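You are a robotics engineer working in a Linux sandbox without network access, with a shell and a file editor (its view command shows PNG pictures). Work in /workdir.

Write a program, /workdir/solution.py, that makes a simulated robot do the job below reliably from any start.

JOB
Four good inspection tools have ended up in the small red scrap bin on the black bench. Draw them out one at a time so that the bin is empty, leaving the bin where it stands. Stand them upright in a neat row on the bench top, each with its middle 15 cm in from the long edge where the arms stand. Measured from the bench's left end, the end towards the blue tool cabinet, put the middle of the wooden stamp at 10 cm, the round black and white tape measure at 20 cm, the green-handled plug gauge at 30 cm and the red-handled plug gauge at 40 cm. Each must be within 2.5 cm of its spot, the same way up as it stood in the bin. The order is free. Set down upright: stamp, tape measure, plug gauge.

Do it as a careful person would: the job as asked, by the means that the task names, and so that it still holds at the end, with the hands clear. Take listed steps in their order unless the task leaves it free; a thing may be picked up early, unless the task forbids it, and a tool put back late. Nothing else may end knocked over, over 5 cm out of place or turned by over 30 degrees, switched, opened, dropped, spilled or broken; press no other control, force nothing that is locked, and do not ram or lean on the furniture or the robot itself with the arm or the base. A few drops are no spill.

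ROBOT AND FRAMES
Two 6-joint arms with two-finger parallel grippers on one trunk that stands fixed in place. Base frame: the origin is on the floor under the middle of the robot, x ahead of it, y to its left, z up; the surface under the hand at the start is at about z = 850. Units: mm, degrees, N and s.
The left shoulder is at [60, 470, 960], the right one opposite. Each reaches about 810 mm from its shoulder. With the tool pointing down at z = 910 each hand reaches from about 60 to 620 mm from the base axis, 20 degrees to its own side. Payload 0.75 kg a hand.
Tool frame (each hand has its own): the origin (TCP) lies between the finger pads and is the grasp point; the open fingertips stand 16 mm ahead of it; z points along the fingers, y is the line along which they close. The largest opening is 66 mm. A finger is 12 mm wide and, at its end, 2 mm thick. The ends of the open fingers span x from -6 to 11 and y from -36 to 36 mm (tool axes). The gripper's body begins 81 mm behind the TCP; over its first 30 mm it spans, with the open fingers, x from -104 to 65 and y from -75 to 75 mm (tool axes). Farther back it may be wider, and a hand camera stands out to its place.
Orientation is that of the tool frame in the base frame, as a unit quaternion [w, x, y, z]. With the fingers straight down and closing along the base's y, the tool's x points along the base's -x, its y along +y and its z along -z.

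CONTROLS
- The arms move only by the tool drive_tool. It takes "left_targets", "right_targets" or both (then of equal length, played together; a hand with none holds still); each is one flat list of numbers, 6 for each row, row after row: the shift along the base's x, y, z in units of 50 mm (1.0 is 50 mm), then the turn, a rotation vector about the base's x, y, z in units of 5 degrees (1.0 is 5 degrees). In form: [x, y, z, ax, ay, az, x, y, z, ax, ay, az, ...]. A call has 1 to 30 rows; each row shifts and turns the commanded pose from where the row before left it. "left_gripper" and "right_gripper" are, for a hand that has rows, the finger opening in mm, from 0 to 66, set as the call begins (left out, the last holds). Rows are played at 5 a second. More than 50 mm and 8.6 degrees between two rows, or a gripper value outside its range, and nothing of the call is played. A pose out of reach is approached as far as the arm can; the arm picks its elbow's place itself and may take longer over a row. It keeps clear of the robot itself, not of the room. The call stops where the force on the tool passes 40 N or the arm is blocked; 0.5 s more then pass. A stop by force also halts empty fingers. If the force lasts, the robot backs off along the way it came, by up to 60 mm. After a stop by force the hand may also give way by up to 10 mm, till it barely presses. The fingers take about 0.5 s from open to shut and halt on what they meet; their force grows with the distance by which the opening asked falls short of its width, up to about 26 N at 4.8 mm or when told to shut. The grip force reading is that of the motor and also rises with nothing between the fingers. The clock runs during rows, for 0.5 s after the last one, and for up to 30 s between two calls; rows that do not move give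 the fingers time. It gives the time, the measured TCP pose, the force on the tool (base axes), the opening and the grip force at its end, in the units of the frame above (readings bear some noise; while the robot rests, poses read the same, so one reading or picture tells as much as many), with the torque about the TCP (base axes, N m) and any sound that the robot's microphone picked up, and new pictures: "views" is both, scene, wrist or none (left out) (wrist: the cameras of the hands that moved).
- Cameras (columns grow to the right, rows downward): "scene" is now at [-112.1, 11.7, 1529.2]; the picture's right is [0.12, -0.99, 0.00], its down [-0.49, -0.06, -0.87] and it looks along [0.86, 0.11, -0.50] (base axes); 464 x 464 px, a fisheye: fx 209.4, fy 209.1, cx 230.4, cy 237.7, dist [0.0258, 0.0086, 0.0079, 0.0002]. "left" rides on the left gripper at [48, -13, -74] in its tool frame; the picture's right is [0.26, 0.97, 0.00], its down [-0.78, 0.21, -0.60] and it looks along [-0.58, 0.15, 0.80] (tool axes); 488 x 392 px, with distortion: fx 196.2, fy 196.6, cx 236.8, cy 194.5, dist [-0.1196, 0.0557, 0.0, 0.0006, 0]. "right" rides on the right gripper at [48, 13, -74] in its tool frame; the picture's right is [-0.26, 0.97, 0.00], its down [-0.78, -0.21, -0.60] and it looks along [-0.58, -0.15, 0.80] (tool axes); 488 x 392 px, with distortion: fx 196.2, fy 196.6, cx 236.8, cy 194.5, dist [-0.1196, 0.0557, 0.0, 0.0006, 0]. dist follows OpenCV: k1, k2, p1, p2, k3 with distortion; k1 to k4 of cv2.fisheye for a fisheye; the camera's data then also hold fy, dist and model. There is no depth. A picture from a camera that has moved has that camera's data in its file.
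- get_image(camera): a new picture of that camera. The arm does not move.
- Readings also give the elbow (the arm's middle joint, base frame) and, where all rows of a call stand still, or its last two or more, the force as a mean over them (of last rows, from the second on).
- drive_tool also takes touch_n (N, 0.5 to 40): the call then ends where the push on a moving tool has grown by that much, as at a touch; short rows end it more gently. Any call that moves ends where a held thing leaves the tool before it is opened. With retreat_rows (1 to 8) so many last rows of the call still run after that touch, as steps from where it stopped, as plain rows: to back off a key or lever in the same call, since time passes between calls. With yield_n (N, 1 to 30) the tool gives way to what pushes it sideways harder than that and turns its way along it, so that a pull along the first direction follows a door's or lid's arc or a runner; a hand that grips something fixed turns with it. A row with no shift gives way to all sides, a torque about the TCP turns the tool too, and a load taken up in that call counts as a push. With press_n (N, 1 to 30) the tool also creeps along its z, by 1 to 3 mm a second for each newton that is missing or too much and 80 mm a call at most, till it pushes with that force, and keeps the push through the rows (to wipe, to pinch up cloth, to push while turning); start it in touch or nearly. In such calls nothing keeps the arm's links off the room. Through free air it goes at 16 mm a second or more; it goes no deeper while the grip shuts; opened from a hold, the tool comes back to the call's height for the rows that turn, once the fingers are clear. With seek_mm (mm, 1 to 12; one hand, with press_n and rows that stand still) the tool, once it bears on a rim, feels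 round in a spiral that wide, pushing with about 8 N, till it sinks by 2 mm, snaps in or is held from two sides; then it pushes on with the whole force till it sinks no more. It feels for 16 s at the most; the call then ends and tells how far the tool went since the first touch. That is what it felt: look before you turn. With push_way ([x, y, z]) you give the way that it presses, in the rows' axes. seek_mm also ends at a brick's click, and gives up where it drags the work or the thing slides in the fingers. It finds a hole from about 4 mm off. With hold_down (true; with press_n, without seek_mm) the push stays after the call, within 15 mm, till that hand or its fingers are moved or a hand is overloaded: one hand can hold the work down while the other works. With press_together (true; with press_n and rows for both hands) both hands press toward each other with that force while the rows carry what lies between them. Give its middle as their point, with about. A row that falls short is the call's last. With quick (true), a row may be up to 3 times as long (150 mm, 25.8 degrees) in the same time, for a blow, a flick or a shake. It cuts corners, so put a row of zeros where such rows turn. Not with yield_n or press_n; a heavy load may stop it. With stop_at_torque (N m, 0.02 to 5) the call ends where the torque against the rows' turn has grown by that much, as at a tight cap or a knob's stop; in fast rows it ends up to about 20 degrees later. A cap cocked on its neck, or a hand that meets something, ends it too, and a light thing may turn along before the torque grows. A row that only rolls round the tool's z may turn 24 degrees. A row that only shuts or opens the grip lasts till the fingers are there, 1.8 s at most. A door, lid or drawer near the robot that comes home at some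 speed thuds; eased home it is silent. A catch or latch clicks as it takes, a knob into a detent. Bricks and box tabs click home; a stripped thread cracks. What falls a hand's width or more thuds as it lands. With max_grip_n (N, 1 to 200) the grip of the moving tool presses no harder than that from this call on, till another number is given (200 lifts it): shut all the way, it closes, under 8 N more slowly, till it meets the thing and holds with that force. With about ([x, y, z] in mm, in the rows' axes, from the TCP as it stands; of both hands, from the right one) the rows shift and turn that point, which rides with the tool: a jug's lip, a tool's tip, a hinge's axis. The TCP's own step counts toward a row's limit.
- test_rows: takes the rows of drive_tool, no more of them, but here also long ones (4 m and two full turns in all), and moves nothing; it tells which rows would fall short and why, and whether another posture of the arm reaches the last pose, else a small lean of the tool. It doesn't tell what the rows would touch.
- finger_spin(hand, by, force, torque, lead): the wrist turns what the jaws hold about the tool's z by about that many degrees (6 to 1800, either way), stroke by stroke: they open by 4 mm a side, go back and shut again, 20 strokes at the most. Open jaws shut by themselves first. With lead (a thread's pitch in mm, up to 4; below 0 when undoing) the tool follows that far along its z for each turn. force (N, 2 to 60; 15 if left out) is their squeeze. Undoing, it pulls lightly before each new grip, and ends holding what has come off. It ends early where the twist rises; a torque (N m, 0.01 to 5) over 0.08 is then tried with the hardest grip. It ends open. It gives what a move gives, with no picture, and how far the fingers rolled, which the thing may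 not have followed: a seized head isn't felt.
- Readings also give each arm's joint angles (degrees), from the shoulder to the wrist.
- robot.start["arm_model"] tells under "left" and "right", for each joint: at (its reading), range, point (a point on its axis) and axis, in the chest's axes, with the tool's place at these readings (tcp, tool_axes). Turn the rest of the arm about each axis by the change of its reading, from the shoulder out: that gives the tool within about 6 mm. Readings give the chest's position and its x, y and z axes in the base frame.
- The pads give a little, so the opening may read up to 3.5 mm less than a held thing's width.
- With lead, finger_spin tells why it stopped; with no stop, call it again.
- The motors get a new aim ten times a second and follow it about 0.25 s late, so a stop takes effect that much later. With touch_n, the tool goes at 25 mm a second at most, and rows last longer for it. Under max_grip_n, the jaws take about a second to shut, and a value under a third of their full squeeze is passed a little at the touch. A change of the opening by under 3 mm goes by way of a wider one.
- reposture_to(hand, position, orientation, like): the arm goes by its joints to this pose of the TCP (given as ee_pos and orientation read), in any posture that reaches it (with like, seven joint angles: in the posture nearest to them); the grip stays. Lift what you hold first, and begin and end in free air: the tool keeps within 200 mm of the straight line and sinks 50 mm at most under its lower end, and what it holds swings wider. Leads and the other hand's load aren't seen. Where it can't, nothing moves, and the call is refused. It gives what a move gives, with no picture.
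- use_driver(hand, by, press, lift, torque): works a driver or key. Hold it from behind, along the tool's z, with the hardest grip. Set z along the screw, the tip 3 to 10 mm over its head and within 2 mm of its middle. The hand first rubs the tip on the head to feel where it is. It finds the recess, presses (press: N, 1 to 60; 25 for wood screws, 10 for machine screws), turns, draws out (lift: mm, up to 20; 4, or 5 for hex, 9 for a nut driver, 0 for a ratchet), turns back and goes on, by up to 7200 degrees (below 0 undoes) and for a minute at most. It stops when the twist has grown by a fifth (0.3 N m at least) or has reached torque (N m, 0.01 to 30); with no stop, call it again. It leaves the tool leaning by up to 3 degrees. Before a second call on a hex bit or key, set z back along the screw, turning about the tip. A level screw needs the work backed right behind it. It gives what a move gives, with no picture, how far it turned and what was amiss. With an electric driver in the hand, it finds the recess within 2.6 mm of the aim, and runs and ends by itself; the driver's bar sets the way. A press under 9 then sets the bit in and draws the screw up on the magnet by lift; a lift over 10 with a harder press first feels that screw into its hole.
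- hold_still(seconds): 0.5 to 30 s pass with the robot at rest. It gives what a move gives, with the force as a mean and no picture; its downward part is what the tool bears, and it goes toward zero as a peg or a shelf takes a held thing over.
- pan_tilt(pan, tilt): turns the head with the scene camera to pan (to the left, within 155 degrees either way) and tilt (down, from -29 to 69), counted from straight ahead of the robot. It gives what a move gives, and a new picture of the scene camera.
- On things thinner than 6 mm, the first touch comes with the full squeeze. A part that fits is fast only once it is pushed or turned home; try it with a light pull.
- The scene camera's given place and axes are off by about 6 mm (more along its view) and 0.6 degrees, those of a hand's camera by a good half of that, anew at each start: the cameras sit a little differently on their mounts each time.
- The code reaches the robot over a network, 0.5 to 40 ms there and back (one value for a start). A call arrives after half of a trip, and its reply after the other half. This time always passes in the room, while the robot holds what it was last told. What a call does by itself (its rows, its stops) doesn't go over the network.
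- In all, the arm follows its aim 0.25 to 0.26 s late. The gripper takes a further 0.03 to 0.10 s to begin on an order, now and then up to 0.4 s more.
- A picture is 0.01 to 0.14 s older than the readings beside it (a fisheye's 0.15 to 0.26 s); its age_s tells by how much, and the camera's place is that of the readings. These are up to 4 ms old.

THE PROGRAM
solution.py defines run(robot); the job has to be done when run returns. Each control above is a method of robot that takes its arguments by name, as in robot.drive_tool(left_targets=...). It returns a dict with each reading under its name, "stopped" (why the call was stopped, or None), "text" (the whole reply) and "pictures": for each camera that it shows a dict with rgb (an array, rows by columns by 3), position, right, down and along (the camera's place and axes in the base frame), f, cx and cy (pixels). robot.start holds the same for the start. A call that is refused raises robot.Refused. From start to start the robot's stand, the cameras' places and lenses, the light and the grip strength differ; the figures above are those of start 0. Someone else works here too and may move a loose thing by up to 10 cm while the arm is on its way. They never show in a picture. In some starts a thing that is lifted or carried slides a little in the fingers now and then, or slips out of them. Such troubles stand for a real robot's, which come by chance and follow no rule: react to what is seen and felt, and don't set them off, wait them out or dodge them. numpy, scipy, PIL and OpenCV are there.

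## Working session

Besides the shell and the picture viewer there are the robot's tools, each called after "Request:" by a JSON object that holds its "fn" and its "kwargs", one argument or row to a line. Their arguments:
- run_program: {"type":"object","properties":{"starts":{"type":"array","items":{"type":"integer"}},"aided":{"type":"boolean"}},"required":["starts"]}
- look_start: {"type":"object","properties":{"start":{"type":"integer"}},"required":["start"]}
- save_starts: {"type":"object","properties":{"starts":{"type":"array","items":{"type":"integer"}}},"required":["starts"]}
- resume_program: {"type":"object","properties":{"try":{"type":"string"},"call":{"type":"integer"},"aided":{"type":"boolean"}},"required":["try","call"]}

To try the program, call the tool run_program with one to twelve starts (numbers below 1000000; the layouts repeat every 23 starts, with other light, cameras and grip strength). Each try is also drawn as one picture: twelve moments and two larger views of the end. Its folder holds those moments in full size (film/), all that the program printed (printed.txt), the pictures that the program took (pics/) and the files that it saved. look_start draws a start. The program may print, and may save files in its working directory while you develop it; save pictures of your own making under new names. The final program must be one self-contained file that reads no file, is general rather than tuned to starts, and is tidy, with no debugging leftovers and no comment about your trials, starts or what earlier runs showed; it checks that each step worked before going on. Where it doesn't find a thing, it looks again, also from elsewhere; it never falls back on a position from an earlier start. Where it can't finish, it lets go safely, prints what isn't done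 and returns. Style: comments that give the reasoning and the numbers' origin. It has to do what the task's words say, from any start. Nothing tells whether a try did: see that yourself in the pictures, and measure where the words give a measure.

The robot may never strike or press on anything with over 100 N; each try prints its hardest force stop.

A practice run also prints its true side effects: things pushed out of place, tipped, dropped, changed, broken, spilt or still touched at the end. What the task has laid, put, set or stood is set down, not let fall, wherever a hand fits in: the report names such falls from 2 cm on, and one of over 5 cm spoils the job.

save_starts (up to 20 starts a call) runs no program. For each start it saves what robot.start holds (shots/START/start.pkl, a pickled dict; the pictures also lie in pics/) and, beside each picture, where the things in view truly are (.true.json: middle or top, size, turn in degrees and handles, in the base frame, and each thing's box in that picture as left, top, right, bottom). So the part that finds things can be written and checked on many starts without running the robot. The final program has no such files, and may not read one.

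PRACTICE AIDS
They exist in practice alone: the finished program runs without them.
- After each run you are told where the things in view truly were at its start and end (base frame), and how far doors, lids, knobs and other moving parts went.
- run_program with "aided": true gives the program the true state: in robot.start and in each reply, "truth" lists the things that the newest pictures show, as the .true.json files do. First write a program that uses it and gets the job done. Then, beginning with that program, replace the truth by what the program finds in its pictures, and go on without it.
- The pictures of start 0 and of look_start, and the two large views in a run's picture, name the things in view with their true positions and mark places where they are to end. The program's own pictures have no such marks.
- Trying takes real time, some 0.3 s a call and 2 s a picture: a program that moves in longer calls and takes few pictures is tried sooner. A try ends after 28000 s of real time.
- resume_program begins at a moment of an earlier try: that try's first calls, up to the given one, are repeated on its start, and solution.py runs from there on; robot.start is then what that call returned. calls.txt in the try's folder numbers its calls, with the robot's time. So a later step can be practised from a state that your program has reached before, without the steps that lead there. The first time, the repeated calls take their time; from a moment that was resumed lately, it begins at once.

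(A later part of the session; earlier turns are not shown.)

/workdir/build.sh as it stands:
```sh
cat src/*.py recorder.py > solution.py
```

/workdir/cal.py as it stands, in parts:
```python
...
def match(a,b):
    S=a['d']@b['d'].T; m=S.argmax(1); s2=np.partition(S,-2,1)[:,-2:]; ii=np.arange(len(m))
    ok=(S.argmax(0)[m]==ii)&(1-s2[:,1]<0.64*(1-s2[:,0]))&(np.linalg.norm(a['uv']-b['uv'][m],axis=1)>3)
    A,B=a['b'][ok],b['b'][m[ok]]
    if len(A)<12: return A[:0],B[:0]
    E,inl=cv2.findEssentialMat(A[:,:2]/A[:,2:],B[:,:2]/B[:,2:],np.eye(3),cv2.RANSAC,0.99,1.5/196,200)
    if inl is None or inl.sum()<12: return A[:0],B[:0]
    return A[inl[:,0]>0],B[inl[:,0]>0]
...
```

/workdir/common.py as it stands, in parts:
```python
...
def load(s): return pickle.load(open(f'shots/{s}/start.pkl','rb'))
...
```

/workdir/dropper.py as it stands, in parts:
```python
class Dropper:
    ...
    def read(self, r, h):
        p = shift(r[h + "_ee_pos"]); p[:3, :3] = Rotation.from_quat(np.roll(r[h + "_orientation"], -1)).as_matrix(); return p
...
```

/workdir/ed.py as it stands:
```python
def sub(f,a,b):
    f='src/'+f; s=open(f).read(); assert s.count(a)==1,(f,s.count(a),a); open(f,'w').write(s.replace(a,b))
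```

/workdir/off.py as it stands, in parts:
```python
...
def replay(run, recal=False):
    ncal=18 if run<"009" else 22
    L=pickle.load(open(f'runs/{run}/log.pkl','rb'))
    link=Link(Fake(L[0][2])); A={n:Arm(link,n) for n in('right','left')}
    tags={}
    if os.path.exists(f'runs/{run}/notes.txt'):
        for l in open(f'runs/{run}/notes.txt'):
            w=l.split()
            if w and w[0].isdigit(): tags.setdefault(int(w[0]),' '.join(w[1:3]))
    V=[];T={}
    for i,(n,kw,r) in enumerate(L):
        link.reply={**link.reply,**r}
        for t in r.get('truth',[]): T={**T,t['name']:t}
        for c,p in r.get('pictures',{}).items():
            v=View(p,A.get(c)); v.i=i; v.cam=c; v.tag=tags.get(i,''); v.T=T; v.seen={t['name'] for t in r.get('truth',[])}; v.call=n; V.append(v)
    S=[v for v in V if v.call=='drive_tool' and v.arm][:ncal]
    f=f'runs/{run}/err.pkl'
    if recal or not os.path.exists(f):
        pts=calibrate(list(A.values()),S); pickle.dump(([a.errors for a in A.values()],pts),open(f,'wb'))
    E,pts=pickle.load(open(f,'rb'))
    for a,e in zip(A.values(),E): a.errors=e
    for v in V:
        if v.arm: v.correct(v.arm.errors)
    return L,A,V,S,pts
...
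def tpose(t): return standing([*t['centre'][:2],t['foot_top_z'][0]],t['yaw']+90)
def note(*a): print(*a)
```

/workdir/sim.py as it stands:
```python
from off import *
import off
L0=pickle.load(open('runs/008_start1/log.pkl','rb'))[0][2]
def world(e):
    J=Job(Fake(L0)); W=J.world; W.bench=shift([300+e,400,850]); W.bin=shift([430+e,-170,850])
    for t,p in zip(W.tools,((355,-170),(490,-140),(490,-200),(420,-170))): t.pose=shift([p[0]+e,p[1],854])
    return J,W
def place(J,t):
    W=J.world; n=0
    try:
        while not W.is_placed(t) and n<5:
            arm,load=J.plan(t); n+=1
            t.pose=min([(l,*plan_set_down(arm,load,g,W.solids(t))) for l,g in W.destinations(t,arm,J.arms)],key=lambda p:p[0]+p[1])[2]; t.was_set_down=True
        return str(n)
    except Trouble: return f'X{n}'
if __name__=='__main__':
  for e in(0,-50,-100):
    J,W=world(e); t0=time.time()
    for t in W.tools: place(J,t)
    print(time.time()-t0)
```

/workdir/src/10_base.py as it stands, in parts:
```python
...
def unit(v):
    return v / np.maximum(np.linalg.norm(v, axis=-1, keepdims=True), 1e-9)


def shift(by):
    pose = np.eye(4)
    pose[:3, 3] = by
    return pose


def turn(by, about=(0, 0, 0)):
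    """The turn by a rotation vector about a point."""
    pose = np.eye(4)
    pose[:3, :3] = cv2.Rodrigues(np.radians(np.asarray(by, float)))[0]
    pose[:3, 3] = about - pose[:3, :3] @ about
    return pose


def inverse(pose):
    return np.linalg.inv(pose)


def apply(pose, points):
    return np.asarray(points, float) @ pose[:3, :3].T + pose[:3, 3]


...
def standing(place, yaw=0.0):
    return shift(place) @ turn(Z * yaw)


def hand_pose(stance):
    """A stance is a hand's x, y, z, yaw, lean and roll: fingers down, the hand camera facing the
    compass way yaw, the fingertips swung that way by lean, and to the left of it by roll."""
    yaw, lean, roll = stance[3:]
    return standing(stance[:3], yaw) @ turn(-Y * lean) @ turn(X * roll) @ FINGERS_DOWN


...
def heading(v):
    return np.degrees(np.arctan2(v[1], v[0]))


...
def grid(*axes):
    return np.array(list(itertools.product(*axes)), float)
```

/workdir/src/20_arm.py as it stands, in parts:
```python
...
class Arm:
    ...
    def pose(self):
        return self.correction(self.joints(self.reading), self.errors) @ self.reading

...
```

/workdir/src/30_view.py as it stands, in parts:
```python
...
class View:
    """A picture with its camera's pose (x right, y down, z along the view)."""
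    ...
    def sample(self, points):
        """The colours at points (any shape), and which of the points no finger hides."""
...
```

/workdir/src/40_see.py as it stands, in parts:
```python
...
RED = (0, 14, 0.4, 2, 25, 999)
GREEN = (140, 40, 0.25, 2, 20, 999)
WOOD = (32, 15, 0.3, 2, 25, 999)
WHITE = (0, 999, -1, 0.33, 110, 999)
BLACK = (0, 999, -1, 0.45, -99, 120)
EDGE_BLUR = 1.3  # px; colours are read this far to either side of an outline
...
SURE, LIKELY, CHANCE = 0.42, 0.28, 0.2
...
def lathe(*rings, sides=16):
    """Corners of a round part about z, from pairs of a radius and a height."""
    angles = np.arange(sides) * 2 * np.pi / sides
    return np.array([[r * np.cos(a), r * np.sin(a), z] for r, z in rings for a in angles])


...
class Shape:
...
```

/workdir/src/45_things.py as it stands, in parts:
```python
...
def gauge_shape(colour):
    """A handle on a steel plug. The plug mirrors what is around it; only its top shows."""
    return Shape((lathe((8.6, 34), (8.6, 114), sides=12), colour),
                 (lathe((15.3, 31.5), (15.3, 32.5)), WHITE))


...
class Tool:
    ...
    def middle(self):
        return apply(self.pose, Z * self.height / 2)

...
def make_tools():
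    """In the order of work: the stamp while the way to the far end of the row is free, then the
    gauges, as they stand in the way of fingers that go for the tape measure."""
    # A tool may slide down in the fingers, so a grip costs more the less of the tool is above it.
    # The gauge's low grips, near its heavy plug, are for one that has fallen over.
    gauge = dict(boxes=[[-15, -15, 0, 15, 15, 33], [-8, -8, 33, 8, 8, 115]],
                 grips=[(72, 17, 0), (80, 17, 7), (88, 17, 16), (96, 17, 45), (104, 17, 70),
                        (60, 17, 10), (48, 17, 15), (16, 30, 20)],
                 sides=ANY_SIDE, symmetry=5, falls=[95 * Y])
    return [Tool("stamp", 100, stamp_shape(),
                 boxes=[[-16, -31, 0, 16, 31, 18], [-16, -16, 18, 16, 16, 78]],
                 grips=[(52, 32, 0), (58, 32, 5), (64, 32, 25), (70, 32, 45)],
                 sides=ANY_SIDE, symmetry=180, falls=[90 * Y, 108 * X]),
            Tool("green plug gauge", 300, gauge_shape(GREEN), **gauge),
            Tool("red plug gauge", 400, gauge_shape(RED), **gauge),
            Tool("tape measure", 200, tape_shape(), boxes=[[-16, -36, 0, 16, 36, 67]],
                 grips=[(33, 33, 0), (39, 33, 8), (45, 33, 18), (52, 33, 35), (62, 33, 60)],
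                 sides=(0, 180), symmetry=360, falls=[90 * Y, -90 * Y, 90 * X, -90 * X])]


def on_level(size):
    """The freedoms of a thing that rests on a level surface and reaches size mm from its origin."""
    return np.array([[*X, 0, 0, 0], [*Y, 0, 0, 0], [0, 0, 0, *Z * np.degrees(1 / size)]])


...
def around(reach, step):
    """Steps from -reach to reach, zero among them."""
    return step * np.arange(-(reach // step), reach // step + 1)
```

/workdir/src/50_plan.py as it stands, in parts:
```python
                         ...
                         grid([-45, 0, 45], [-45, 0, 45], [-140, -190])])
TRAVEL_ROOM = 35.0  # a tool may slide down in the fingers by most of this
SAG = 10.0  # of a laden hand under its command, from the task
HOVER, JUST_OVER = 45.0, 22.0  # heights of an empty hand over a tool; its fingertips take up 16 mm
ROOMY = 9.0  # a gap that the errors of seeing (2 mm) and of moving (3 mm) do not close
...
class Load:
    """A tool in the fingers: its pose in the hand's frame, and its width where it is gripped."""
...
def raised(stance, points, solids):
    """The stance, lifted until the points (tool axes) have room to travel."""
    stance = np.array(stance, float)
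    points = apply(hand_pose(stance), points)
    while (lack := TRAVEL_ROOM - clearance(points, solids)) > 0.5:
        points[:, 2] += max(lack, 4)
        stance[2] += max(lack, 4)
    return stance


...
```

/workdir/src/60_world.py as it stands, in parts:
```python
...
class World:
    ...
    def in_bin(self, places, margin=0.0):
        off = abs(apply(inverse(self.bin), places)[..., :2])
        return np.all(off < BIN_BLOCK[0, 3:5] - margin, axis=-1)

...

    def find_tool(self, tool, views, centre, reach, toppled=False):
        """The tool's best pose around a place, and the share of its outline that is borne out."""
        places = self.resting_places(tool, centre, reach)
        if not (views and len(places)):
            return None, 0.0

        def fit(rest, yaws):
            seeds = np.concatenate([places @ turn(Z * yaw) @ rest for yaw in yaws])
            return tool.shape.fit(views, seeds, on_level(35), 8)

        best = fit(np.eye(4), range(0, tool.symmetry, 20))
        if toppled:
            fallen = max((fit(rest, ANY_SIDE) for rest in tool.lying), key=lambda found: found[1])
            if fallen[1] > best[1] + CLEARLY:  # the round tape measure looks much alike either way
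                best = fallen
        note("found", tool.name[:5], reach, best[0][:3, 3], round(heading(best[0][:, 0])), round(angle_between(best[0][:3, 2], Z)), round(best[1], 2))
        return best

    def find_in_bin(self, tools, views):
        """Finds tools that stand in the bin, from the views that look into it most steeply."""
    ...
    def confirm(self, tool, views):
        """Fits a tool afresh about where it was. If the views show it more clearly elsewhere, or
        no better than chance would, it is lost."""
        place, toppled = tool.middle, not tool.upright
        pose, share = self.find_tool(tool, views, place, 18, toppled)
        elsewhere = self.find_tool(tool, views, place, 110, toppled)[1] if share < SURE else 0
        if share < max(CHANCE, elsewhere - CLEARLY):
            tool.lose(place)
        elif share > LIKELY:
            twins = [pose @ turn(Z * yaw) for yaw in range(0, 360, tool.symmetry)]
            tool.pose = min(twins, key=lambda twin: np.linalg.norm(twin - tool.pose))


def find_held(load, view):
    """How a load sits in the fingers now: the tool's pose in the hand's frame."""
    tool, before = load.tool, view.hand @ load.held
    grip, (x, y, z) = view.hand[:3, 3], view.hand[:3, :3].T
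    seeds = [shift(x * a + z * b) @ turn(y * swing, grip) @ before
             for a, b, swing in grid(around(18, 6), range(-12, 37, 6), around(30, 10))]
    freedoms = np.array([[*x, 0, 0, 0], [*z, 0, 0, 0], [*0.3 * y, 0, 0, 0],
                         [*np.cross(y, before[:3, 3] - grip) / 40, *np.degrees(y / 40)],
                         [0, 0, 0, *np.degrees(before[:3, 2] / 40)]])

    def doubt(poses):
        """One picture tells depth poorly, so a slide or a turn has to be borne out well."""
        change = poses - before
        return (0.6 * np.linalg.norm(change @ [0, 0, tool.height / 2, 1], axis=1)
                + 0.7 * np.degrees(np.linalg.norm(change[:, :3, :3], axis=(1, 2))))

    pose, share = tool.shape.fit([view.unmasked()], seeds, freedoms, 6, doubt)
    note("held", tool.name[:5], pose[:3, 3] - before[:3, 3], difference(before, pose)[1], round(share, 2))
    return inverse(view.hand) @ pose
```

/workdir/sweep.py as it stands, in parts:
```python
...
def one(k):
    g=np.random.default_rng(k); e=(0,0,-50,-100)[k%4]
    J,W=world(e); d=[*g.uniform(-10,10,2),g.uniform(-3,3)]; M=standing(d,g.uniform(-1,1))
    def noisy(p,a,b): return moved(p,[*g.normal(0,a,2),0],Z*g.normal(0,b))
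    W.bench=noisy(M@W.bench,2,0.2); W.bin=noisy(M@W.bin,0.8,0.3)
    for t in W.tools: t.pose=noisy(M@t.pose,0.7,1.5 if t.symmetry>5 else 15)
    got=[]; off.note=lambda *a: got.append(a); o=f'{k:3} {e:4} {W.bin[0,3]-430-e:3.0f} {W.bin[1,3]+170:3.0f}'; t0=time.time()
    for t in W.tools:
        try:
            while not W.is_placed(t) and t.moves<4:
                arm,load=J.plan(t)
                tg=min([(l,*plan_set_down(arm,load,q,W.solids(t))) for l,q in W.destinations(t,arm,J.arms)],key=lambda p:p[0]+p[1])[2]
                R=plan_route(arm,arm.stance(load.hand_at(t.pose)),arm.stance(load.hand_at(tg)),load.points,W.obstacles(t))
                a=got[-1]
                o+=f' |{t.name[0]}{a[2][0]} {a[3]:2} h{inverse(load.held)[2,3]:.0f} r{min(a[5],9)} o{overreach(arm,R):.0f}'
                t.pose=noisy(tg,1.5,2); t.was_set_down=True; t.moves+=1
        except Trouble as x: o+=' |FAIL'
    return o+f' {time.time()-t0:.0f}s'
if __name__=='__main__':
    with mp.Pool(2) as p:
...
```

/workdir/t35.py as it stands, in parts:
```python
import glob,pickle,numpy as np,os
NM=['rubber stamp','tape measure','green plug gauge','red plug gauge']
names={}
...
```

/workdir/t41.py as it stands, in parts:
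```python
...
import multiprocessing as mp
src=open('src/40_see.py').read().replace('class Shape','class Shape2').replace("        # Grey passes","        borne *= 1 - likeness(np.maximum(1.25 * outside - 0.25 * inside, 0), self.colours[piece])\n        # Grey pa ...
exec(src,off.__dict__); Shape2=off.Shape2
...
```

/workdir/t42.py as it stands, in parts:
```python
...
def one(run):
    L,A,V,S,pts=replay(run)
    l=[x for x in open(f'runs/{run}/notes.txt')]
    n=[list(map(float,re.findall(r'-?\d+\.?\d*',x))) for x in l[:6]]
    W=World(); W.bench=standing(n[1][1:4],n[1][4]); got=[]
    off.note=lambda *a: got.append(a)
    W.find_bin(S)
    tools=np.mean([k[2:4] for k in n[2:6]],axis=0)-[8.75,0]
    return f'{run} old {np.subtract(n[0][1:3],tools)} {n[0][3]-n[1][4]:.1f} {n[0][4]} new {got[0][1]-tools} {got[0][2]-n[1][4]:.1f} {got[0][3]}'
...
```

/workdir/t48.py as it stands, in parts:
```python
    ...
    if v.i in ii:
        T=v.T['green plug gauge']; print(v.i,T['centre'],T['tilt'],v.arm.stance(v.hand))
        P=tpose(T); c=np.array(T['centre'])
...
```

View /workdir/o.png

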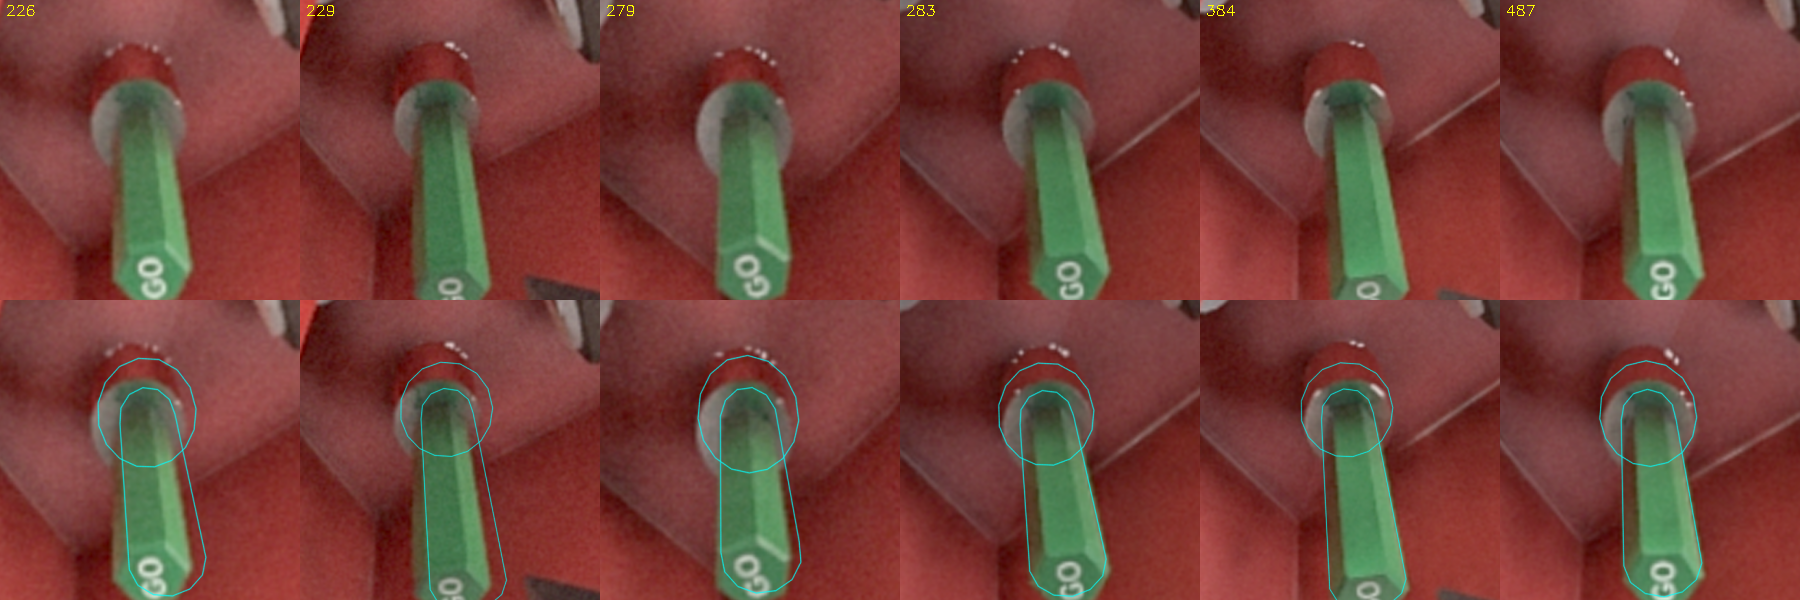

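```bash
cd /workdir && cp -r src src_bak_016 && python - <<'E'
from ed import sub
sub('60_world.py','''    def find_tool(self, tool, views, centre, reach, toppled=False):''','''    def find_tool(self, tool, views, centre, reach, toppled=False, **options):''')
sub('60_world.py','''tool.shape.fit(views, seeds, on_level(35), 8)''','''tool.shape.fit(views, seeds, on_level(35), 8, **options)''')
E
cat > t49.py <<'E'
from off import *
import off, multiprocessing as mp
NM={'stamp':0,'green':1,'red p':2,'tape ':3}; TN=['rubber stamp','green plug gauge','red plug gauge','tape measure']
def one(run):
    off.note=lambda *a:None
    L,A,V,S,pts=replay(run); W=World(); N=open(f'runs/{run}/notes.txt').read().splitlines(); g=np.random.default_rng(0)
    num=lambda l:[float(x) for x in re.findall(r'-?\d+\.?\d*',l)]
    b=num(next(l for l in N if ' bench ' in l)); W.bench=standing(b[1:4],b[4]); c=num(next(l for l in N if ' bin ' in l)); W.bin=standing([*c[1:3],b[3]],c[3])
    Vi={v.i:v for v in V}; out=[]
    # frame offset from the survey
    t0=Vi[45].T; d=np.array(c[1:3])-np.array(t0['tape measure']['centre'][:2])-[10,0]
    for l in N:
        m=re.match(r'(\d+) found (.....) 18 ',l)
        if not m: continue
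        v=Vi[int(m[1])]; k=NM[m[2]]; t=W.tools[k]; T=v.T[TN[k]]
        if T['tilt']>5 or TN[k] not in v.seen: continue
        P=tpose(T); P[:2,3]+=d; P[2,3]+=b[3]-850
        row=[]
        for s in (0,8,15):
            a=g.uniform(0,7); t.pose=shift([s*np.cos(a),s*np.sin(a),0])@P
            for w in (0,0.75,1.0):
                ends=np.array([[0,0,0,1],[0,0,t.height,1]]).T
                p,sh=W.find_tool(t,[v],t.middle,18,doubt=lambda q:w*np.linalg.norm((q-t.pose)@ends,axis=1).sum(axis=1))
                row+=[np.linalg.norm((p-P)[:2,3]),sh]
        t.pose=None; out.append((run,v.i,k,row))
    return out
if __name__=='__main__':
    with mp.Pool(2) as p: R=sum(p.map(one,['016_start%d'%s for s in(3,6,17,24,35,29)]),[])
    M=np.array([r[3] for r in R]); E=M[:,::2]; print(len(E))
    print('median',np.median(E,0)); print('>5',(E>5).sum(0)); print('>7',(E>7).sum(0)); print('min share',M[:,1::2].min(0)*100)
    for r,e in zip(R,E):
        if e.max()>6: print(r[:3],e,np.array(r[3][1:6:2])*100)
E
time python t49.py
```

```text
180
median [1.5 1.3 1.3 1.5 1.5 1.5 1.5 1.5 1.5]
>5 [10  5  4 11 10 12 11 14 17]
>7 [ 4  0  0  5  3  3  5  8 11]
min share [22.2 20.2 20.1 22.3 22.3 21.7 22.2 20.9 20.7]
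('016_start3', 104, 0) [6.  6.  6.  6.  6.  6.  6.  6.  6.1] [58.8 58.8 58.8]
('016_start3', 108, 1) [ 5.3  0.3  0.3  5.5  5.1  5.3  5.  10.5 10.6] [22.2 20.2 20.1]
('016_start3', 165, 1) [0.6 0.4 0.8 0.9 0.9 0.3 0.5 0.4 9.9] [36.5 36.3 37.4]
('016_start3', 229, 1) [ 9.   6.9  1.6  8.7  7.9  7.3  8.5 13.3 13.4] [29.  28.8 24.9]
('016_start3', 327, 1) [0.7 0.8 0.7 0.8 0.7 0.7 0.7 9.6 9.7] [25.7 25.7 25.6]
('016_start3', 331, 1) [8.9 0.7 0.9 9.1 3.4 6.5 9.1 9.  9.1] [28.7 25.  25.5]
('016_start3', 707, 0) [6.3 6.2 6.2 6.2 6.2 6.1 6.3 6.1 6.1] [60.8 60.8 60.7]
('016_start6', 160, 1) [1.3 1.3 1.3 1.3 1.3 1.1 1.3 4.6 8.7] [34.  34.  34.2]
('016_start6', 222, 1) [ 2.   1.7  1.5  1.6  1.7  2.1  2.1 17.5 17.3] [30.2 30.2 30.1]
('016_start6', 283, 1) [7.2 1.1 1.2 7.4 1.2 1.6 9.4 7.5 7.4] [29.  26.  25.9]
('016_start6', 380, 1) [1.6 1.6 1.3 1.3 1.7 1.4 6.8 6.8 6.1] [30.1 30.8 30.1]
('016_start6', 384, 1) [ 8.9  0.9  1.4  9.1  7.8  8.2 11.1  8.   8.3] [32.4 30.9 31.1]
('016_start6', 433, 1) [ 1.   0.6  0.5  1.   5.3  6.6  0.7  1.9 14.7] [29.5 29.3 29. ]
('016_start6', 487, 1) [ 1.4  1.4  1.4 12.   1.5  1.5 12.3  1.4  1.4] [28.6 28.5 28.5]
('016_start6', 589, 1) [1.5 1.1 1.3 1.1 7.5 7.3 1.2 8.  8. ] [33.  33.1 33. ]
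real	6m24.536s
user	12m0.850s
sys	0m15.112s
```

```bash
cd /workdir && cat > t50.py <<'E'
from off import *
import off
NM={'stamp':0,'green':1,'red p':2,'tape ':3}; TN=['rubber stamp','green plug gauge','red plug gauge','tape measure']
out=[]
for run in sorted(os.path.basename(d) for d in glob.glob('runs/016_*')+glob.glob('runs/013_*')):
    L,A,V,S,pts=replay(run); N=open(f'runs/{run}/notes.txt').read().splitlines()
    num=lambda l:[float(x) for x in re.findall(r'-?\d+\.?\d*',l)]
    b=num(next(l for l in N if ' bench ' in l)); c=num(next(l for l in N if ' bin ' in l))
    Vi={v.i:v for v in V}
    d=np.array(c[1:3])-np.array(S[-1].T['tape measure']['centre'][:2])-[10,0]
    for l in N:
        m=re.match(r'(\d+) found (green|red p) 18 ',l)
        if not m: continue
        v=Vi[int(m[1])]; k=NM[m[2]]; T=v.T[TN[k]]
        if T['tilt']>5 or TN[k] not in v.seen: continue
        P=tpose(T); P[:2,3]+=d; P[2,3]+=b[3]-850
        v.arm=None; v.T=None
        out.append((run,v,k,P,standing(b[1:4],b[4]),standing([*c[1:3],b[3]],c[3])))
pickle.dump([(r,v.__dict__,*x) for r,v,*x in out],open('gauges.pkl','wb')); print(len(out))
E
time python t50.py 2>&1 | tail -3
cat > t51.py <<'E'
from off import *
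G=pickle.load(open('gauges.pkl','rb'))
for r,d,k,P,B,C in G:
    if (r,d['i']) in (('016_start3',229),('016_start6',384)):
        v=View.__new__(View); v.__dict__=d
        for z in (32,60,100):
            c=apply(P,Z*z); a=unit(np.cross(Z,v.pose[:3,3]-c)); s=np.arange(-20,21,2.) if z<40 else np.arange(-14,15,1.5)
            rgb=v.sample(c+s[:,None]*a)[0]; print(r,z); print(cv2.cvtColor(np.float32(rgb[None]),cv2.COLOR_RGB2HSV)[0].T.__mul__([[1],[100],[1]]).astype(int))
E
python t51.py
```

```text
234
016_start3 32
[[358 359 359   5  11  39 101 119 111 109 108 113 110  41  29  29  20   8 358   0   0]
 [ 57  58  57  42  31  26  27  30  40  46  45  41  37  29  21   8  15  24  52  55  54]
 [101  99  92  79  70  60  62  66  48  45  44  47  44  43  57  67  72  79  76  82  84]]
016_start3 60
[[358   0   4  57 125 129 131 131 133 134 134 135 132  88  27  11   2 359   0 359]
 [ 76  76  79  40  42  49  51  57  56  55  55  54  54  43  61  66  64  63  60  60]
 [ 63  63  57  61 113 117 112  83  82  82  79  83  79  53  49  58  72  73  75  76]]
016_start3 100
[[  2   4   3  25 122 131 135 134 136 135 136 136 136 123  72  39   7   3   1   0]
 [ 76  77  77  61  41  53  54  59  59  60  60  61  58  44  45  53  83  86  85  86]
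 [ 86  83  81  74 116 122 119  92  90  88  87  85  87  76  52  56  61  67  63  62]]
016_start6 32
[[358   0 358   7  16  36 128 133 124 122 124 125 121  33  29  24  17   6 356 356 357]
 [ 61  61  56  44  39  28  27  35  43  43  42  44  34  26  14  13  15  22  56  58  58]
 [ 83  81  79  81  73  60  86  82  59  58  59  61  59  44  57  72  80  91  69  76  80]]
016_start6 60
[[  2   1   7  69 127 133 135 135 135 136 135 137 132  69  17   6   0 357 359 358]
 [ 83  82  83  40  40  47  54  60  59  57  57  58  50  48  69  64  65  67  68  65]
 [ 57  56  52  65 124 127 116 104 105 108 108 109 100  46  49  63  75  79  77  78]]
016_start6 100
[[  3   3   3  32 128 133 136 138 137 137 137 138 135  89  48  22   4   1   2   2]
 [ 77  76  75  48  44  51  56  61  61  61  61  60  56  49  48  61  77  80  81  83]
 [105 107 106  95 136 138 130 123 121 121 122 120 113  61  54  67  91  90  81  74]]
real	1m52.188s
user	1m54.175s
sys	0m5.760s
```

```bash
cd /workdir && cat > t52.py <<'E'
from off import *
import off, multiprocessing as mp
G=pickle.load(open('gauges.pkl','rb')); off.note=lambda *a:None
def shp(col,ring): return Shape((lathe((8.6, 34), (8.6, 114), sides=12), col),(lathe((15.3, 31.5), (15.3, 32.5)), ring))
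G2=(115,65,.25,2,20,999); ST=(0,999,-1,0.33,55,999)
OPT=[(GREEN,WHITE),(G2,WHITE),(GREEN,ST),(G2,ST)]
SH=[{1:shp(g,r),2:shp(RED,r)} for g,r in OPT]
def one(j):
    r,d,k,P,B,C=G[j]; v=View.__new__(View); v.__dict__=d; W=World(); W.bench,W.bin=B,C; t=W.tools[k]; row=[]
    g=np.random.default_rng(j); a=g.uniform(0,7); c=P[:3,3]+[8*np.cos(a),8*np.sin(a),0]
    for s in SH:
        t.shape=s[k]; W.tools[0].pose=None
        p,sh=W.find_tool(t,[v],c,18)
        W.tools[0].pose=P
        q,ch=W.find_tool(t,[v],c,110)
        row.append([np.linalg.norm((p-P)[:2,3]),sh,ch])
    return k,bool(W.in_bin(P[:3,3])),row
if __name__=='__main__':
    with mp.Pool(2) as p: R=p.map(one,range(len(G)))
    np.set_printoptions(precision=2)
    for k in(1,2):
        for b in(True,False):
            M=np.array([r[2] for r in R if r[:2]==(k,b)]); print(k,'bin' if b else 'out',len(M)); print('  >6',(M[...,0]>6).sum(0),'share min',M[...,1].min(0),'med',np.median(M[...,1],0),'\n  chance max',M[...,2].max(0),'med',np.median(M[...,2],0),'least lead',(M[...,1]-M[...,2]).min(0))
E
time python t52.py
```

```text
1 bin 61
  >6 [5 0 0 0] share min [0.22 0.29 0.35 0.39] med [0.38 0.42 0.52 0.57] 
  chance max [0.67 0.68 0.69 0.71] med [0.36 0.41 0.51 0.56] least lead [-0.01 -0.01 -0.02 -0.02]
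1 out 87
  >6 [2 2 2 2] share min [0.34 0.34 0.37 0.37] med [0.46 0.46 0.53 0.53] 
  chance max [0.61 0.61 0.65 0.65] med [0.2  0.2  0.48 0.48] least lead [-0.01 -0.01 -0.01 -0.01]
2 bin 40
  >6 [0 0 0 0] share min [0.37 0.37 0.48 0.48] med [0.5  0.5  0.59 0.59] 
  chance max [0.63 0.63 0.65 0.65] med [0.27 0.27 0.3  0.3 ] least lead [-0. -0. -0. -0.]
2 out 46
  >6 [0 0 0 0] share min [0.41 0.41 0.49 0.49] med [0.54 0.54 0.58 0.58] 
  chance max [0.7 0.7 0.7 0.7] med [0.54 0.54 0.58 0.58] least lead [-0.01 -0.01 -0.   -0.  ]
real	3m16.675s
user	5m37.648s
sys	0m38.508s
```

```bash
cd /workdir && sed -i 's/q,ch=W.find_tool(t,\[v\],c,110)/q,ch=W.find_tool(t,[v],c,110,doubt=lambda Q:999*(np.linalg.norm((Q-P)[:,:2,3],axis=1)<24))/; s/^OPT=.*/OPT=[(GREEN,WHITE),(G2,WHITE),(G2,(0,999,-1,0.33,80,999)),(G2,ST)]/; s/.med.,np.median(M\[...,2\],0)/"med",np.median(M[...,2],0),"p90",np.percentile(M[...,2],90,0)/' t52.py && time python t52.py
```

```text
1 bin 61
  >6 [5 0 0 0] share min [0.22 0.29 0.35 0.39] med [0.38 0.42 0.52 0.57] 
  chance max [0.29 0.29 0.29 0.29] med [0.15 0.19 0.19 0.19] p90 [0.21 0.23 0.22 0.22] least lead [0.01 0.07 0.12 0.17]
1 out 87
  >6 [2 2 2 2] share min [0.34 0.34 0.37 0.37] med [0.46 0.46 0.52 0.53] 
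  chance max [0.23 0.24 0.24 0.27] med [0.   0.   0.   0.04] p90 [0.19 0.19 0.22 0.24] least lead [0.19 0.19 0.24 0.18]
2 bin 40
  >6 [0 0 0 0] share min [0.37 0.37 0.45 0.48] med [0.5  0.5  0.58 0.59] 
  chance max [0.35 0.35 0.35 0.35] med [0.26 0.26 0.26 0.26] p90 [0.28 0.28 0.28 0.28] least lead [0.1  0.1  0.13 0.13]
2 out 46
  >6 [0 0 0 0] share min [0.41 0.41 0.48 0.49] med [0.54 0.54 0.58 0.58] 
  chance max [0.35 0.35 0.35 0.35] med [0.24 0.24 0.24 0.24] p90 [0.33 0.33 0.33 0.33] least lead [0.09 0.09 0.2  0.22]
real	2m51.984s
user	5m3.568s
sys	0m35.006s
```

```bash
cd /workdir && cp src_bak_016/60_world.py src/ && python - <<'E'
from ed import sub
sub('40_see.py','''GREEN = (140, 40, 0.25, 2, 20, 999)
''','''GREEN = (118, 62, 0.25, 2, 20, 999)  # light thrown back by the bin turns it olive
''')
sub('40_see.py','''BLACK = (0,''','''STEEL = (0, 999, -1, 0.33, 65, 999)
BLACK = (0,''')
sub('45_things.py','''(15.3, 32.5)), WHITE))''','''(15.3, 32.5)), STEEL))''')
sub('60_world.py','''        place, toppled = tool.middle, not tool.upright
        pose, share = self.find_tool(tool, views, place, 18, toppled)
        elsewhere = self.find_tool(tool, views, place, 110, toppled)[1] if share < SURE else 0
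''','''        place, elsewhere = tool.middle, 0
        if tool.upright:
            pose, share = self.find_tool(tool, views, place, 18)
            if share < SURE:
                elsewhere = self.find_tool(tool, views, place, 110)[1]
        else:
            pose, share = find_rolled(tool, views)
''')
sub('60_world.py','''def find_held(load, view):''','''def find_rolled(tool, views):
    """Fits a fallen tool afresh, but not along its length: close up, one end is out of view."""
    sideways = unit(np.cross(Z, tool.pose[:3, 2]))
    seeds = [shift(sideways * by) @ turn(Z * yaw, tool.middle) @ tool.pose
             for by, yaw in grid(around(24, 6), around(20, 5))]
    found = tool.shape.fit(views, seeds, [[*sideways, 0, 0, 0], on_level(tool.height)[2]], 6)  # note(
    note("rolled", tool.name[:5], found[0][:3, 3], round(heading(found[0][:, 2])), round(found[1], 2))
    return tool.shape.fit(views, seeds, [[*sideways, 0, 0, 0], on_level(tool.height)[2]], 6)


def find_held(load, view):''')
sub('50_plan.py','''TRAVEL_ROOM = 35.0  # a tool may slide down in the fingers by most of this
SAG = 10.0  # of a laden hand under its command, from the task
''','''TRAVEL_ROOM = 26.0  # twice what a moving hand strays from its way
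SLIDE = 10.0  # more room below, as a tool may slide down in the fingers
SAG = 10.0  # of a laden hand under its command, from the task
''')
sub('50_plan.py','''    points = apply(hand_pose(stance), points)
    while''','''    points = apply(hand_pose(stance), points) - Z * SLIDE
    while''')
E
cat > t53.py <<'E'
from off import *
import off
NM={'stamp':0,'green':1,'red p':2,'tape ':3}; TN=['rubber stamp','green plug gauge','red plug gauge','tape measure']
off.note=lambda *a:None
for run in sys.argv[1:]:
    L,A,V,S,pts=replay(run); W=World(); N=open(f'runs/{run}/notes.txt').read().splitlines()
    num=lambda l:[float(x) for x in re.findall(r'-?\d+\.?\d*',l)]
    b=num(next(l for l in N if ' bench ' in l)); W.bench=standing(b[1:4],b[4]); c=num(next(l for l in N if ' bin ' in l)); W.bin=standing([*c[1:3],b[3]],c[3]); n=0
    for l in N:
        m=re.match(r'(\d+) found (.....) (18|130) ',l)
        if not m: continue
        vs=[v for v in V if v.i<=int(m[1])]; v=vs[-1]; k=NM[m[2]]; t=W.tools[k]; T=v.T[TN[k]]
        if T['tilt']<50 or n>14: continue
        n+=1
        if m[3]=='130':
            p,sh=W.find_tool(t,vs[-2:],np.array(T['centre'])+[20,-15,0],60,True); t.pose=p
            fl=t.shape.fit(vs[-2:],[shift(unit(p[:3,2]*[1,1,0])*a)@turn(Z*180,t.middle)@p for a in range(10,50,4)],on_level(35),8)[1]
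        else: p,sh=find_rolled(t,[v]); fl=0
        print(run,v.i,m[2],m[3],(apply(p,Z*t.height/2)-T['centre']),round(heading(p[:,2])),round(sh,2),round(fl,2))
E
grep -l " 95 0\." runs/01[2-6]*/notes.txt; (python t53.py 016_start18 > a.txt &  python t53.py 016_start3 015_start39 > b.txt; wait); cat a.txt b.txt
```

```text
runs/015_start29/notes.txt
runs/015_start38/notes.txt
runs/015_start39/notes.txt
runs/016_start18/notes.txt
runs/016_start3/notes.txt
016_start18 258 green 130 [2.4 3.1 0.6] 132 0.63 0.57
016_start18 261 green 18 [2.7 3.6 0.6] 131 0.42 0
016_start18 264 green 18 [2.9 3.5 0.6] 131 0.4 0
016_start18 267 green 18 [2.6 3.5 0.6] 131 0.32 0
016_start18 274 green 18 [20.4 19.   0.6] 112 0.0 0
016_start18 281 green 130 [3.6 1.8 0.6] 132 0.61 0.5
016_start18 284 green 18 [3.9 2.  0.6] 131 0.37 0
016_start18 287 green 18 [3.8 2.  0.6] 131 0.54 0
016_start18 290 green 18 [3.7 2.2 0.6] 131 0.37 0
016_start18 293 green 18 [3.8 1.9 0.6] 131 0.55 0
016_start18 322 green 130 [4.5 0.1 0.6] 130 0.57 0.52
016_start18 325 green 18 [5.5 1.2 0.6] 132 0.36 0
016_start18 328 green 18 [5.  0.8 0.6] 132 0.55 0
016_start18 331 green 18 [5.1 0.6 0.6] 131 0.33 0
016_start18 336 green 18 [4.7 0.3 0.6] 131 0.36 0
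016_start3 546 green 130 [ 2.1  3.6 -2.1] 110 0.59 0.49
016_start3 549 green 18 [ 2.8  3.8 -2.1] 109 0.52 0
016_start3 552 green 18 [ 2.7  3.8 -2.1] 109 0.54 0
016_start3 557 green 18 [ 2.7  3.8 -2.1] 109 0.48 0
016_start3 562 green 18 [ 2.8  3.9 -2.1] 109 0.5 0
016_start3 568 green 18 [ 2.8  3.8 -2.1] 109 0.48 0
016_start3 583 green 130 [ 1.2  3.  -2.1] 111 0.59 0.53
016_start3 586 green 18 [ 1.4  3.1 -2.1] 111 0.51 0
016_start3 591 green 18 [ 1.6  3.2 -2.1] 111 0.45 0
015_start39 207 green 130 [-3.6  2.3  2.2] 113 0.67 0.6
015_start39 210 green 18 [-3.5  2.3  2.2] 113 0.49 0
015_start39 213 green 18 [-3.5  2.3  2.2] 112 0.58 0
015_start39 216 green 18 [-3.8  2.4  2.2] 112 0.54 0
015_start39 219 green 18 [-3.6  2.3  2.2] 112 0.52 0
015_start39 222 green 18 [-3.7  2.5  2.2] 112 0.51 0
```

```bash
cd /workdir && cat > t54.py <<'E'
from off import *
import off, multiprocessing as mp
NM={'stamp':0,'green':1,'red p':2,'tape ':3}; TN=['rubber stamp','green plug gauge','red plug gauge','tape measure']
def one(run):
    got=[]; off.note=lambda *a:got.append(a)
    L,A,V,S,pts=replay(run); W=World(); N=open(f'runs/{run}/notes.txt').read().splitlines()
    num=lambda l:[float(x) for x in re.findall(r'-?\d+\.?\d*',l)]
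    b=num(next(l for l in N if ' bench ' in l)); W.bench=standing(b[1:4],b[4]); c=num(next(l for l in N if ' bin ' in l)); W.bin=standing([*c[1:3],b[3]],c[3])
    W.find_in_bin(W.tools,S); T=S[-1].T
    E=np.array([t.middle[:2]-T[n]['centre'][:2] for t,n in zip(W.tools,TN)]); o=f'{run} {np.linalg.norm(E-E.mean(0),axis=1)} {[float(g[-1]) for g in got]}'
    Vi={v.i:v for v in V}; g=np.random.default_rng(1); H=[]
    for l in N:
        m=re.match(r'(\d+) held (green|red p)',l)
        if not m: continue
        v=Vi[int(m[1])]; t=W.tools[NM[m[2]]]; Tt=v.T[TN[NM[m[2]]]]
        if Tt['tilt']>15 or TN[NM[m[2]]] not in v.seen: continue
        P=shift(np.array(Tt['centre'])+[*E.mean(0),b[3]-850-57.5]); up=g.choice([0,20])
        h=find_held(Load(t,inverse(v.hand)@shift(Z*up)@P,17),v); H.append(int(np.linalg.norm(apply(v.hand@h,Z*57.5)-apply(P,Z*57.5))))
    return o+str(H)
if __name__=='__main__':
    with mp.Pool(2) as p:
        for o in p.imap(one,sorted(os.path.basename(d) for d in glob.glob('runs/016_*')+glob.glob('runs/013_*'))): print(o,flush=True)
E
time python t54.py
```

```text
013_start25 [1.  1.2 0.9 0.6] [0.56, 0.59, 0.58, 0.53][2, 4, 2, 4, 2, 7, 3]
013_start26 [1.  0.7 0.6 0.4] [0.56, 0.71, 0.72, 0.42][3, 1, 3, 2, 6, 3]
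013_start27 [0.4 0.3 0.5 0.4] [0.59, 0.56, 0.46, 0.47][3, 2, 1, 2]
013_start28 [1.3 1.3 1.1 0.8] [0.55, 0.59, 0.57, 0.54][1, 3, 4, 3]
013_start29 [0.4 0.4 0.4 0.3] [0.6, 0.68, 0.71, 0.42][4, 5, 4, 5, 2, 2]
013_start30 [0.2 0.1 0.3 0.2] [0.53, 0.57, 0.5, 0.37][4, 4, 2, 1]
013_start31 [1.7 0.9 0.5 0.4] [0.54, 0.62, 0.63, 0.54][2, 6, 5, 6, 5, 4]
013_start32 [1.1 1.  1.2 1. ] [0.58, 0.64, 0.64, 0.33][1, 2, 2, 3, 3, 1, 2]
013_start33 [0.9 0.5 0.8 0.5] [0.56, 0.56, 0.46, 0.47][5, 4, 1, 2]
013_start34 [0.5 0.7 0.9 0.7] [0.56, 0.63, 0.63, 0.58][2, 2, 3, 3, 4, 1]
013_start35 [0.5 0.1 0.4 0.6] [0.6, 0.68, 0.69, 0.43][2, 3, 3, 7, 2, 4]
013_start36 [1.1 0.4 0.3 0.4] [0.53, 0.56, 0.5, 0.47][1, 4, 1, 3]
016_start17 [0.5 0.5 0.2 0.3] [0.58, 0.62, 0.63, 0.59][1, 4, 4, 3, 1, 1, 4, 2]
016_start18 [0.3 0.3 0.2 0.2] [0.54, 0.6, 0.57, 0.54][3, 1, 4, 3, 3]
016_start21 [1.4 1.  0.7 0.8] [0.53, 0.61, 0.6, 0.55][0, 1, 3, 0, 2, 1]
016_start24 [0.8 0.6 0.2 0.5] [0.56, 0.56, 0.46, 0.45][3, 2, 4, 5, 1, 1, 1]
016_start29 [0.2 0.5 0.7 0.7] [0.6, 0.68, 0.71, 0.43][5, 1, 9, 8, 1, 1]
016_start3 [1.  1.2 1.  0.9] [0.57, 0.67, 0.68, 0.4][5, 3, 5, 7, 0, 2]
016_start35 [0.8 0.3 0.7 0.2] [0.59, 0.67, 0.67, 0.42][2, 1, 4, 3, 3, 1]
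016_start6 [0.5 0.6 0.6 0.7] [0.57, 0.66, 0.73, 0.39][6, 2, 3, 2, 2, 4]
real	4m36.198s
user	8m39.594s
sys	0m23.745s
```

```bash
cd /workdir && sed -i 's/o{overreach(arm,R):.0f}/o{overreach(arm,R):.0f} +{R[:,2].max()-load.hand_at(t.pose)[2,3]:.0f}/' sweep.py && time timeout 560 python sweep.py 0 16
```

```text
  1    0   3  16 |sr 32 h52 r9 o0 +160 |sl  9 h52 r9 o0 +36 |gr 65 h88 r8 o0 +157 |gl  8 h72 r9 o0 +36 |rr 34 h80 r9 o0 +161 |tr 62 h33 r6 o4 +163 |tl  9 h33 r9 o0 +40 35s
  0    0   1 -12 |sr 29 h52 r9 o0 +159 |sl 12 h52 r9 o0 +36 |gr 56 h88 r9 o0 +157 |gl 10 h72 r9 o0 +36 |rr 23 h72 r8 o5 +157 |tr 44 h39 r9 o0 +164 |tl 12 h33 r9 o0 +44 36s
  3 -100  -8  -5 |sr 29 h52 r9 o0 +157 |sl  8 h52 r9 o0 +36 |gr 44 h88 r7 o0 +157 |rr 15 h72 r9 o0 +159 |tr 34 h33 r8 o0 +157 |tl  9 h33 r8 o0 +40 37s
  2  -50  -7  -9 |sr 28 h52 r9 o3 +160 |sl 12 h52 r9 o0 +36 |gr 50 h88 r9 o0 +157 |gl 10 h72 r9 o0 +36 |rr 14 h72 r9 o0 +158 |tr 35 h33 r8 o0 +158 |tl  9 h33 r9 o0 +40 51s
  4    0   6  -7 |sr 28 h52 r9 o5 +159 |sl 12 h52 r9 o0 +36 |gr 67 h88 r7 o0 +160 |gl 10 h72 r9 o0 +36 |rr 26 h80 r9 o1 +159 |tr 38 h33 r8 o0 +163 |tl 13 h33 r9 o0 +45 45s
  5    0   4   4 |sr 31 h52 r9 o0 +162 |sl 12 h52 r9 o0 +36 |gr 68 h88 r8 o0 +157 |gl 10 h72 r9 o0 +36 |rr 30 h80 r9 o0 +162 |tr 44 h33 r9 o0 +159 |tl 12 h33 r9 o0 +46 43s
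  6  -50   1  -4 |sr 29 h52 r9 o1 +158 |sl 10 h52 r9 o0 +36 |gr 48 h88 r9 o0 +158 |gl 10 h72 r9 o0 +36 |rr 16 h72 r8 o0 +158 |tr 40 h39 r9 o1 +157 |tl  8 h33 r9 o0 +36 47s
  7 -100   2   4 |sr 29 h52 r9 o0 +160 |sl  7 h52 r9 o0 +36 |gr 49 h88 r9 o0 +158 |gl  7 h72 r9 o0 +36 |rr 15 h72 r9 o0 +157 |tr 36 h33 r9 o0 +158 |tl  6 h33 r9 o0 +36 50s
  8    0  -1  15 |sr 31 h52 r9 o0 +161 |sl  8 h52 r9 o0 +36 |gr 73 h88 r7 o0 +157 |gl  7 h72 r9 o0 +36 |rr 27 h72 r9 o0 +162 |tr 44 h33 r8 o1 +158 |tl  9 h33 r9 o0 +45 45s
  9    0   9  -0 |sr 31 h52 r9 o4 +159 |sl 10 h52 r9 o0 +36 |gr 70 h88 r7 o0 +157 |gl 10 h72 r9 o0 +36 |rr 28 h72 r8 o0 +162 |tr 45 h39 r9 o0 +163 |tl 20 h33 r8 o0 +49 40s
 11 -100 -10  -5 |sr 29 h52 r9 o0 +157 |sl  8 h52 r9 o0 +36 |gr 39 h88 r8 o0 +157 |rr 15 h72 r9 o0 +157 |tr 37 h33 r9 o0 +157 |tl  6 h33 r9 o0 +40 33s
 10  -50   8 -10 |sr 28 h52 r9 o2 +157 |sl  9 h52 r9 o0 +36 |gr 52 h88 r8 o0 +157 |gl  8 h72 r9 o0 +36 |rr 15 h72 r9 o0 +157 |tr 38 h33 r8 o3 +157 |tl  8 h33 r9 o0 +40 49s
 12    0  -8   4 |sr 30 h52 r9 o0 +162 |sl  9 h52 r9 o0 +36 |gr 66 h88 r7 o0 +157 |gl  9 h72 r9 o0 +36 |rr 24 h72 r9 o0 +163 |tr 39 h33 r8 o0 +165 |tl 11 h33 r9 o0 +40 49s
 13    0   6   3 |sr 32 h52 r9 o0 +159 |sl 12 h52 r9 o0 +36 |gr 65 h88 r8 o0 +158 |gl 10 h72 r9 o0 +36 |rr 34 h80 r8 o0 +162 |tr 39 h33 r9 o2 +163 |tl 12 h33 r9 o0 +44 45s
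 14  -50   9   3 |sr 27 h52 r9 o0 +159 |sl  9 h52 r9 o0 +36 |gr 59 h88 r8 o0 +159 |gl  8 h72 r9 o0 +36 |rr 14 h72 r9 o0 +159 |tr 39 h33 r8 o5 +165 |tl 10 h33 r9 o0 +40 43s
 15 -100   2  -0 |sr 28 h52 r9 o0 +158 |sl  9 h52 r9 o0 +36 |gr 53 h88 r9 o0 +157 |gl  8 h72 r9 o0 +36 |rr 16 h72 r9 o0 +159 |tr 31 h33 r9 o0 +157 |tl  6 h33 r9 o0 +36 43s
real	5m47.849s
user	11m15.593s
sys	0m0.228s
```

```bash
cd /workdir && sh build.sh && python -c "import solution"
```

```text
(no output)
```

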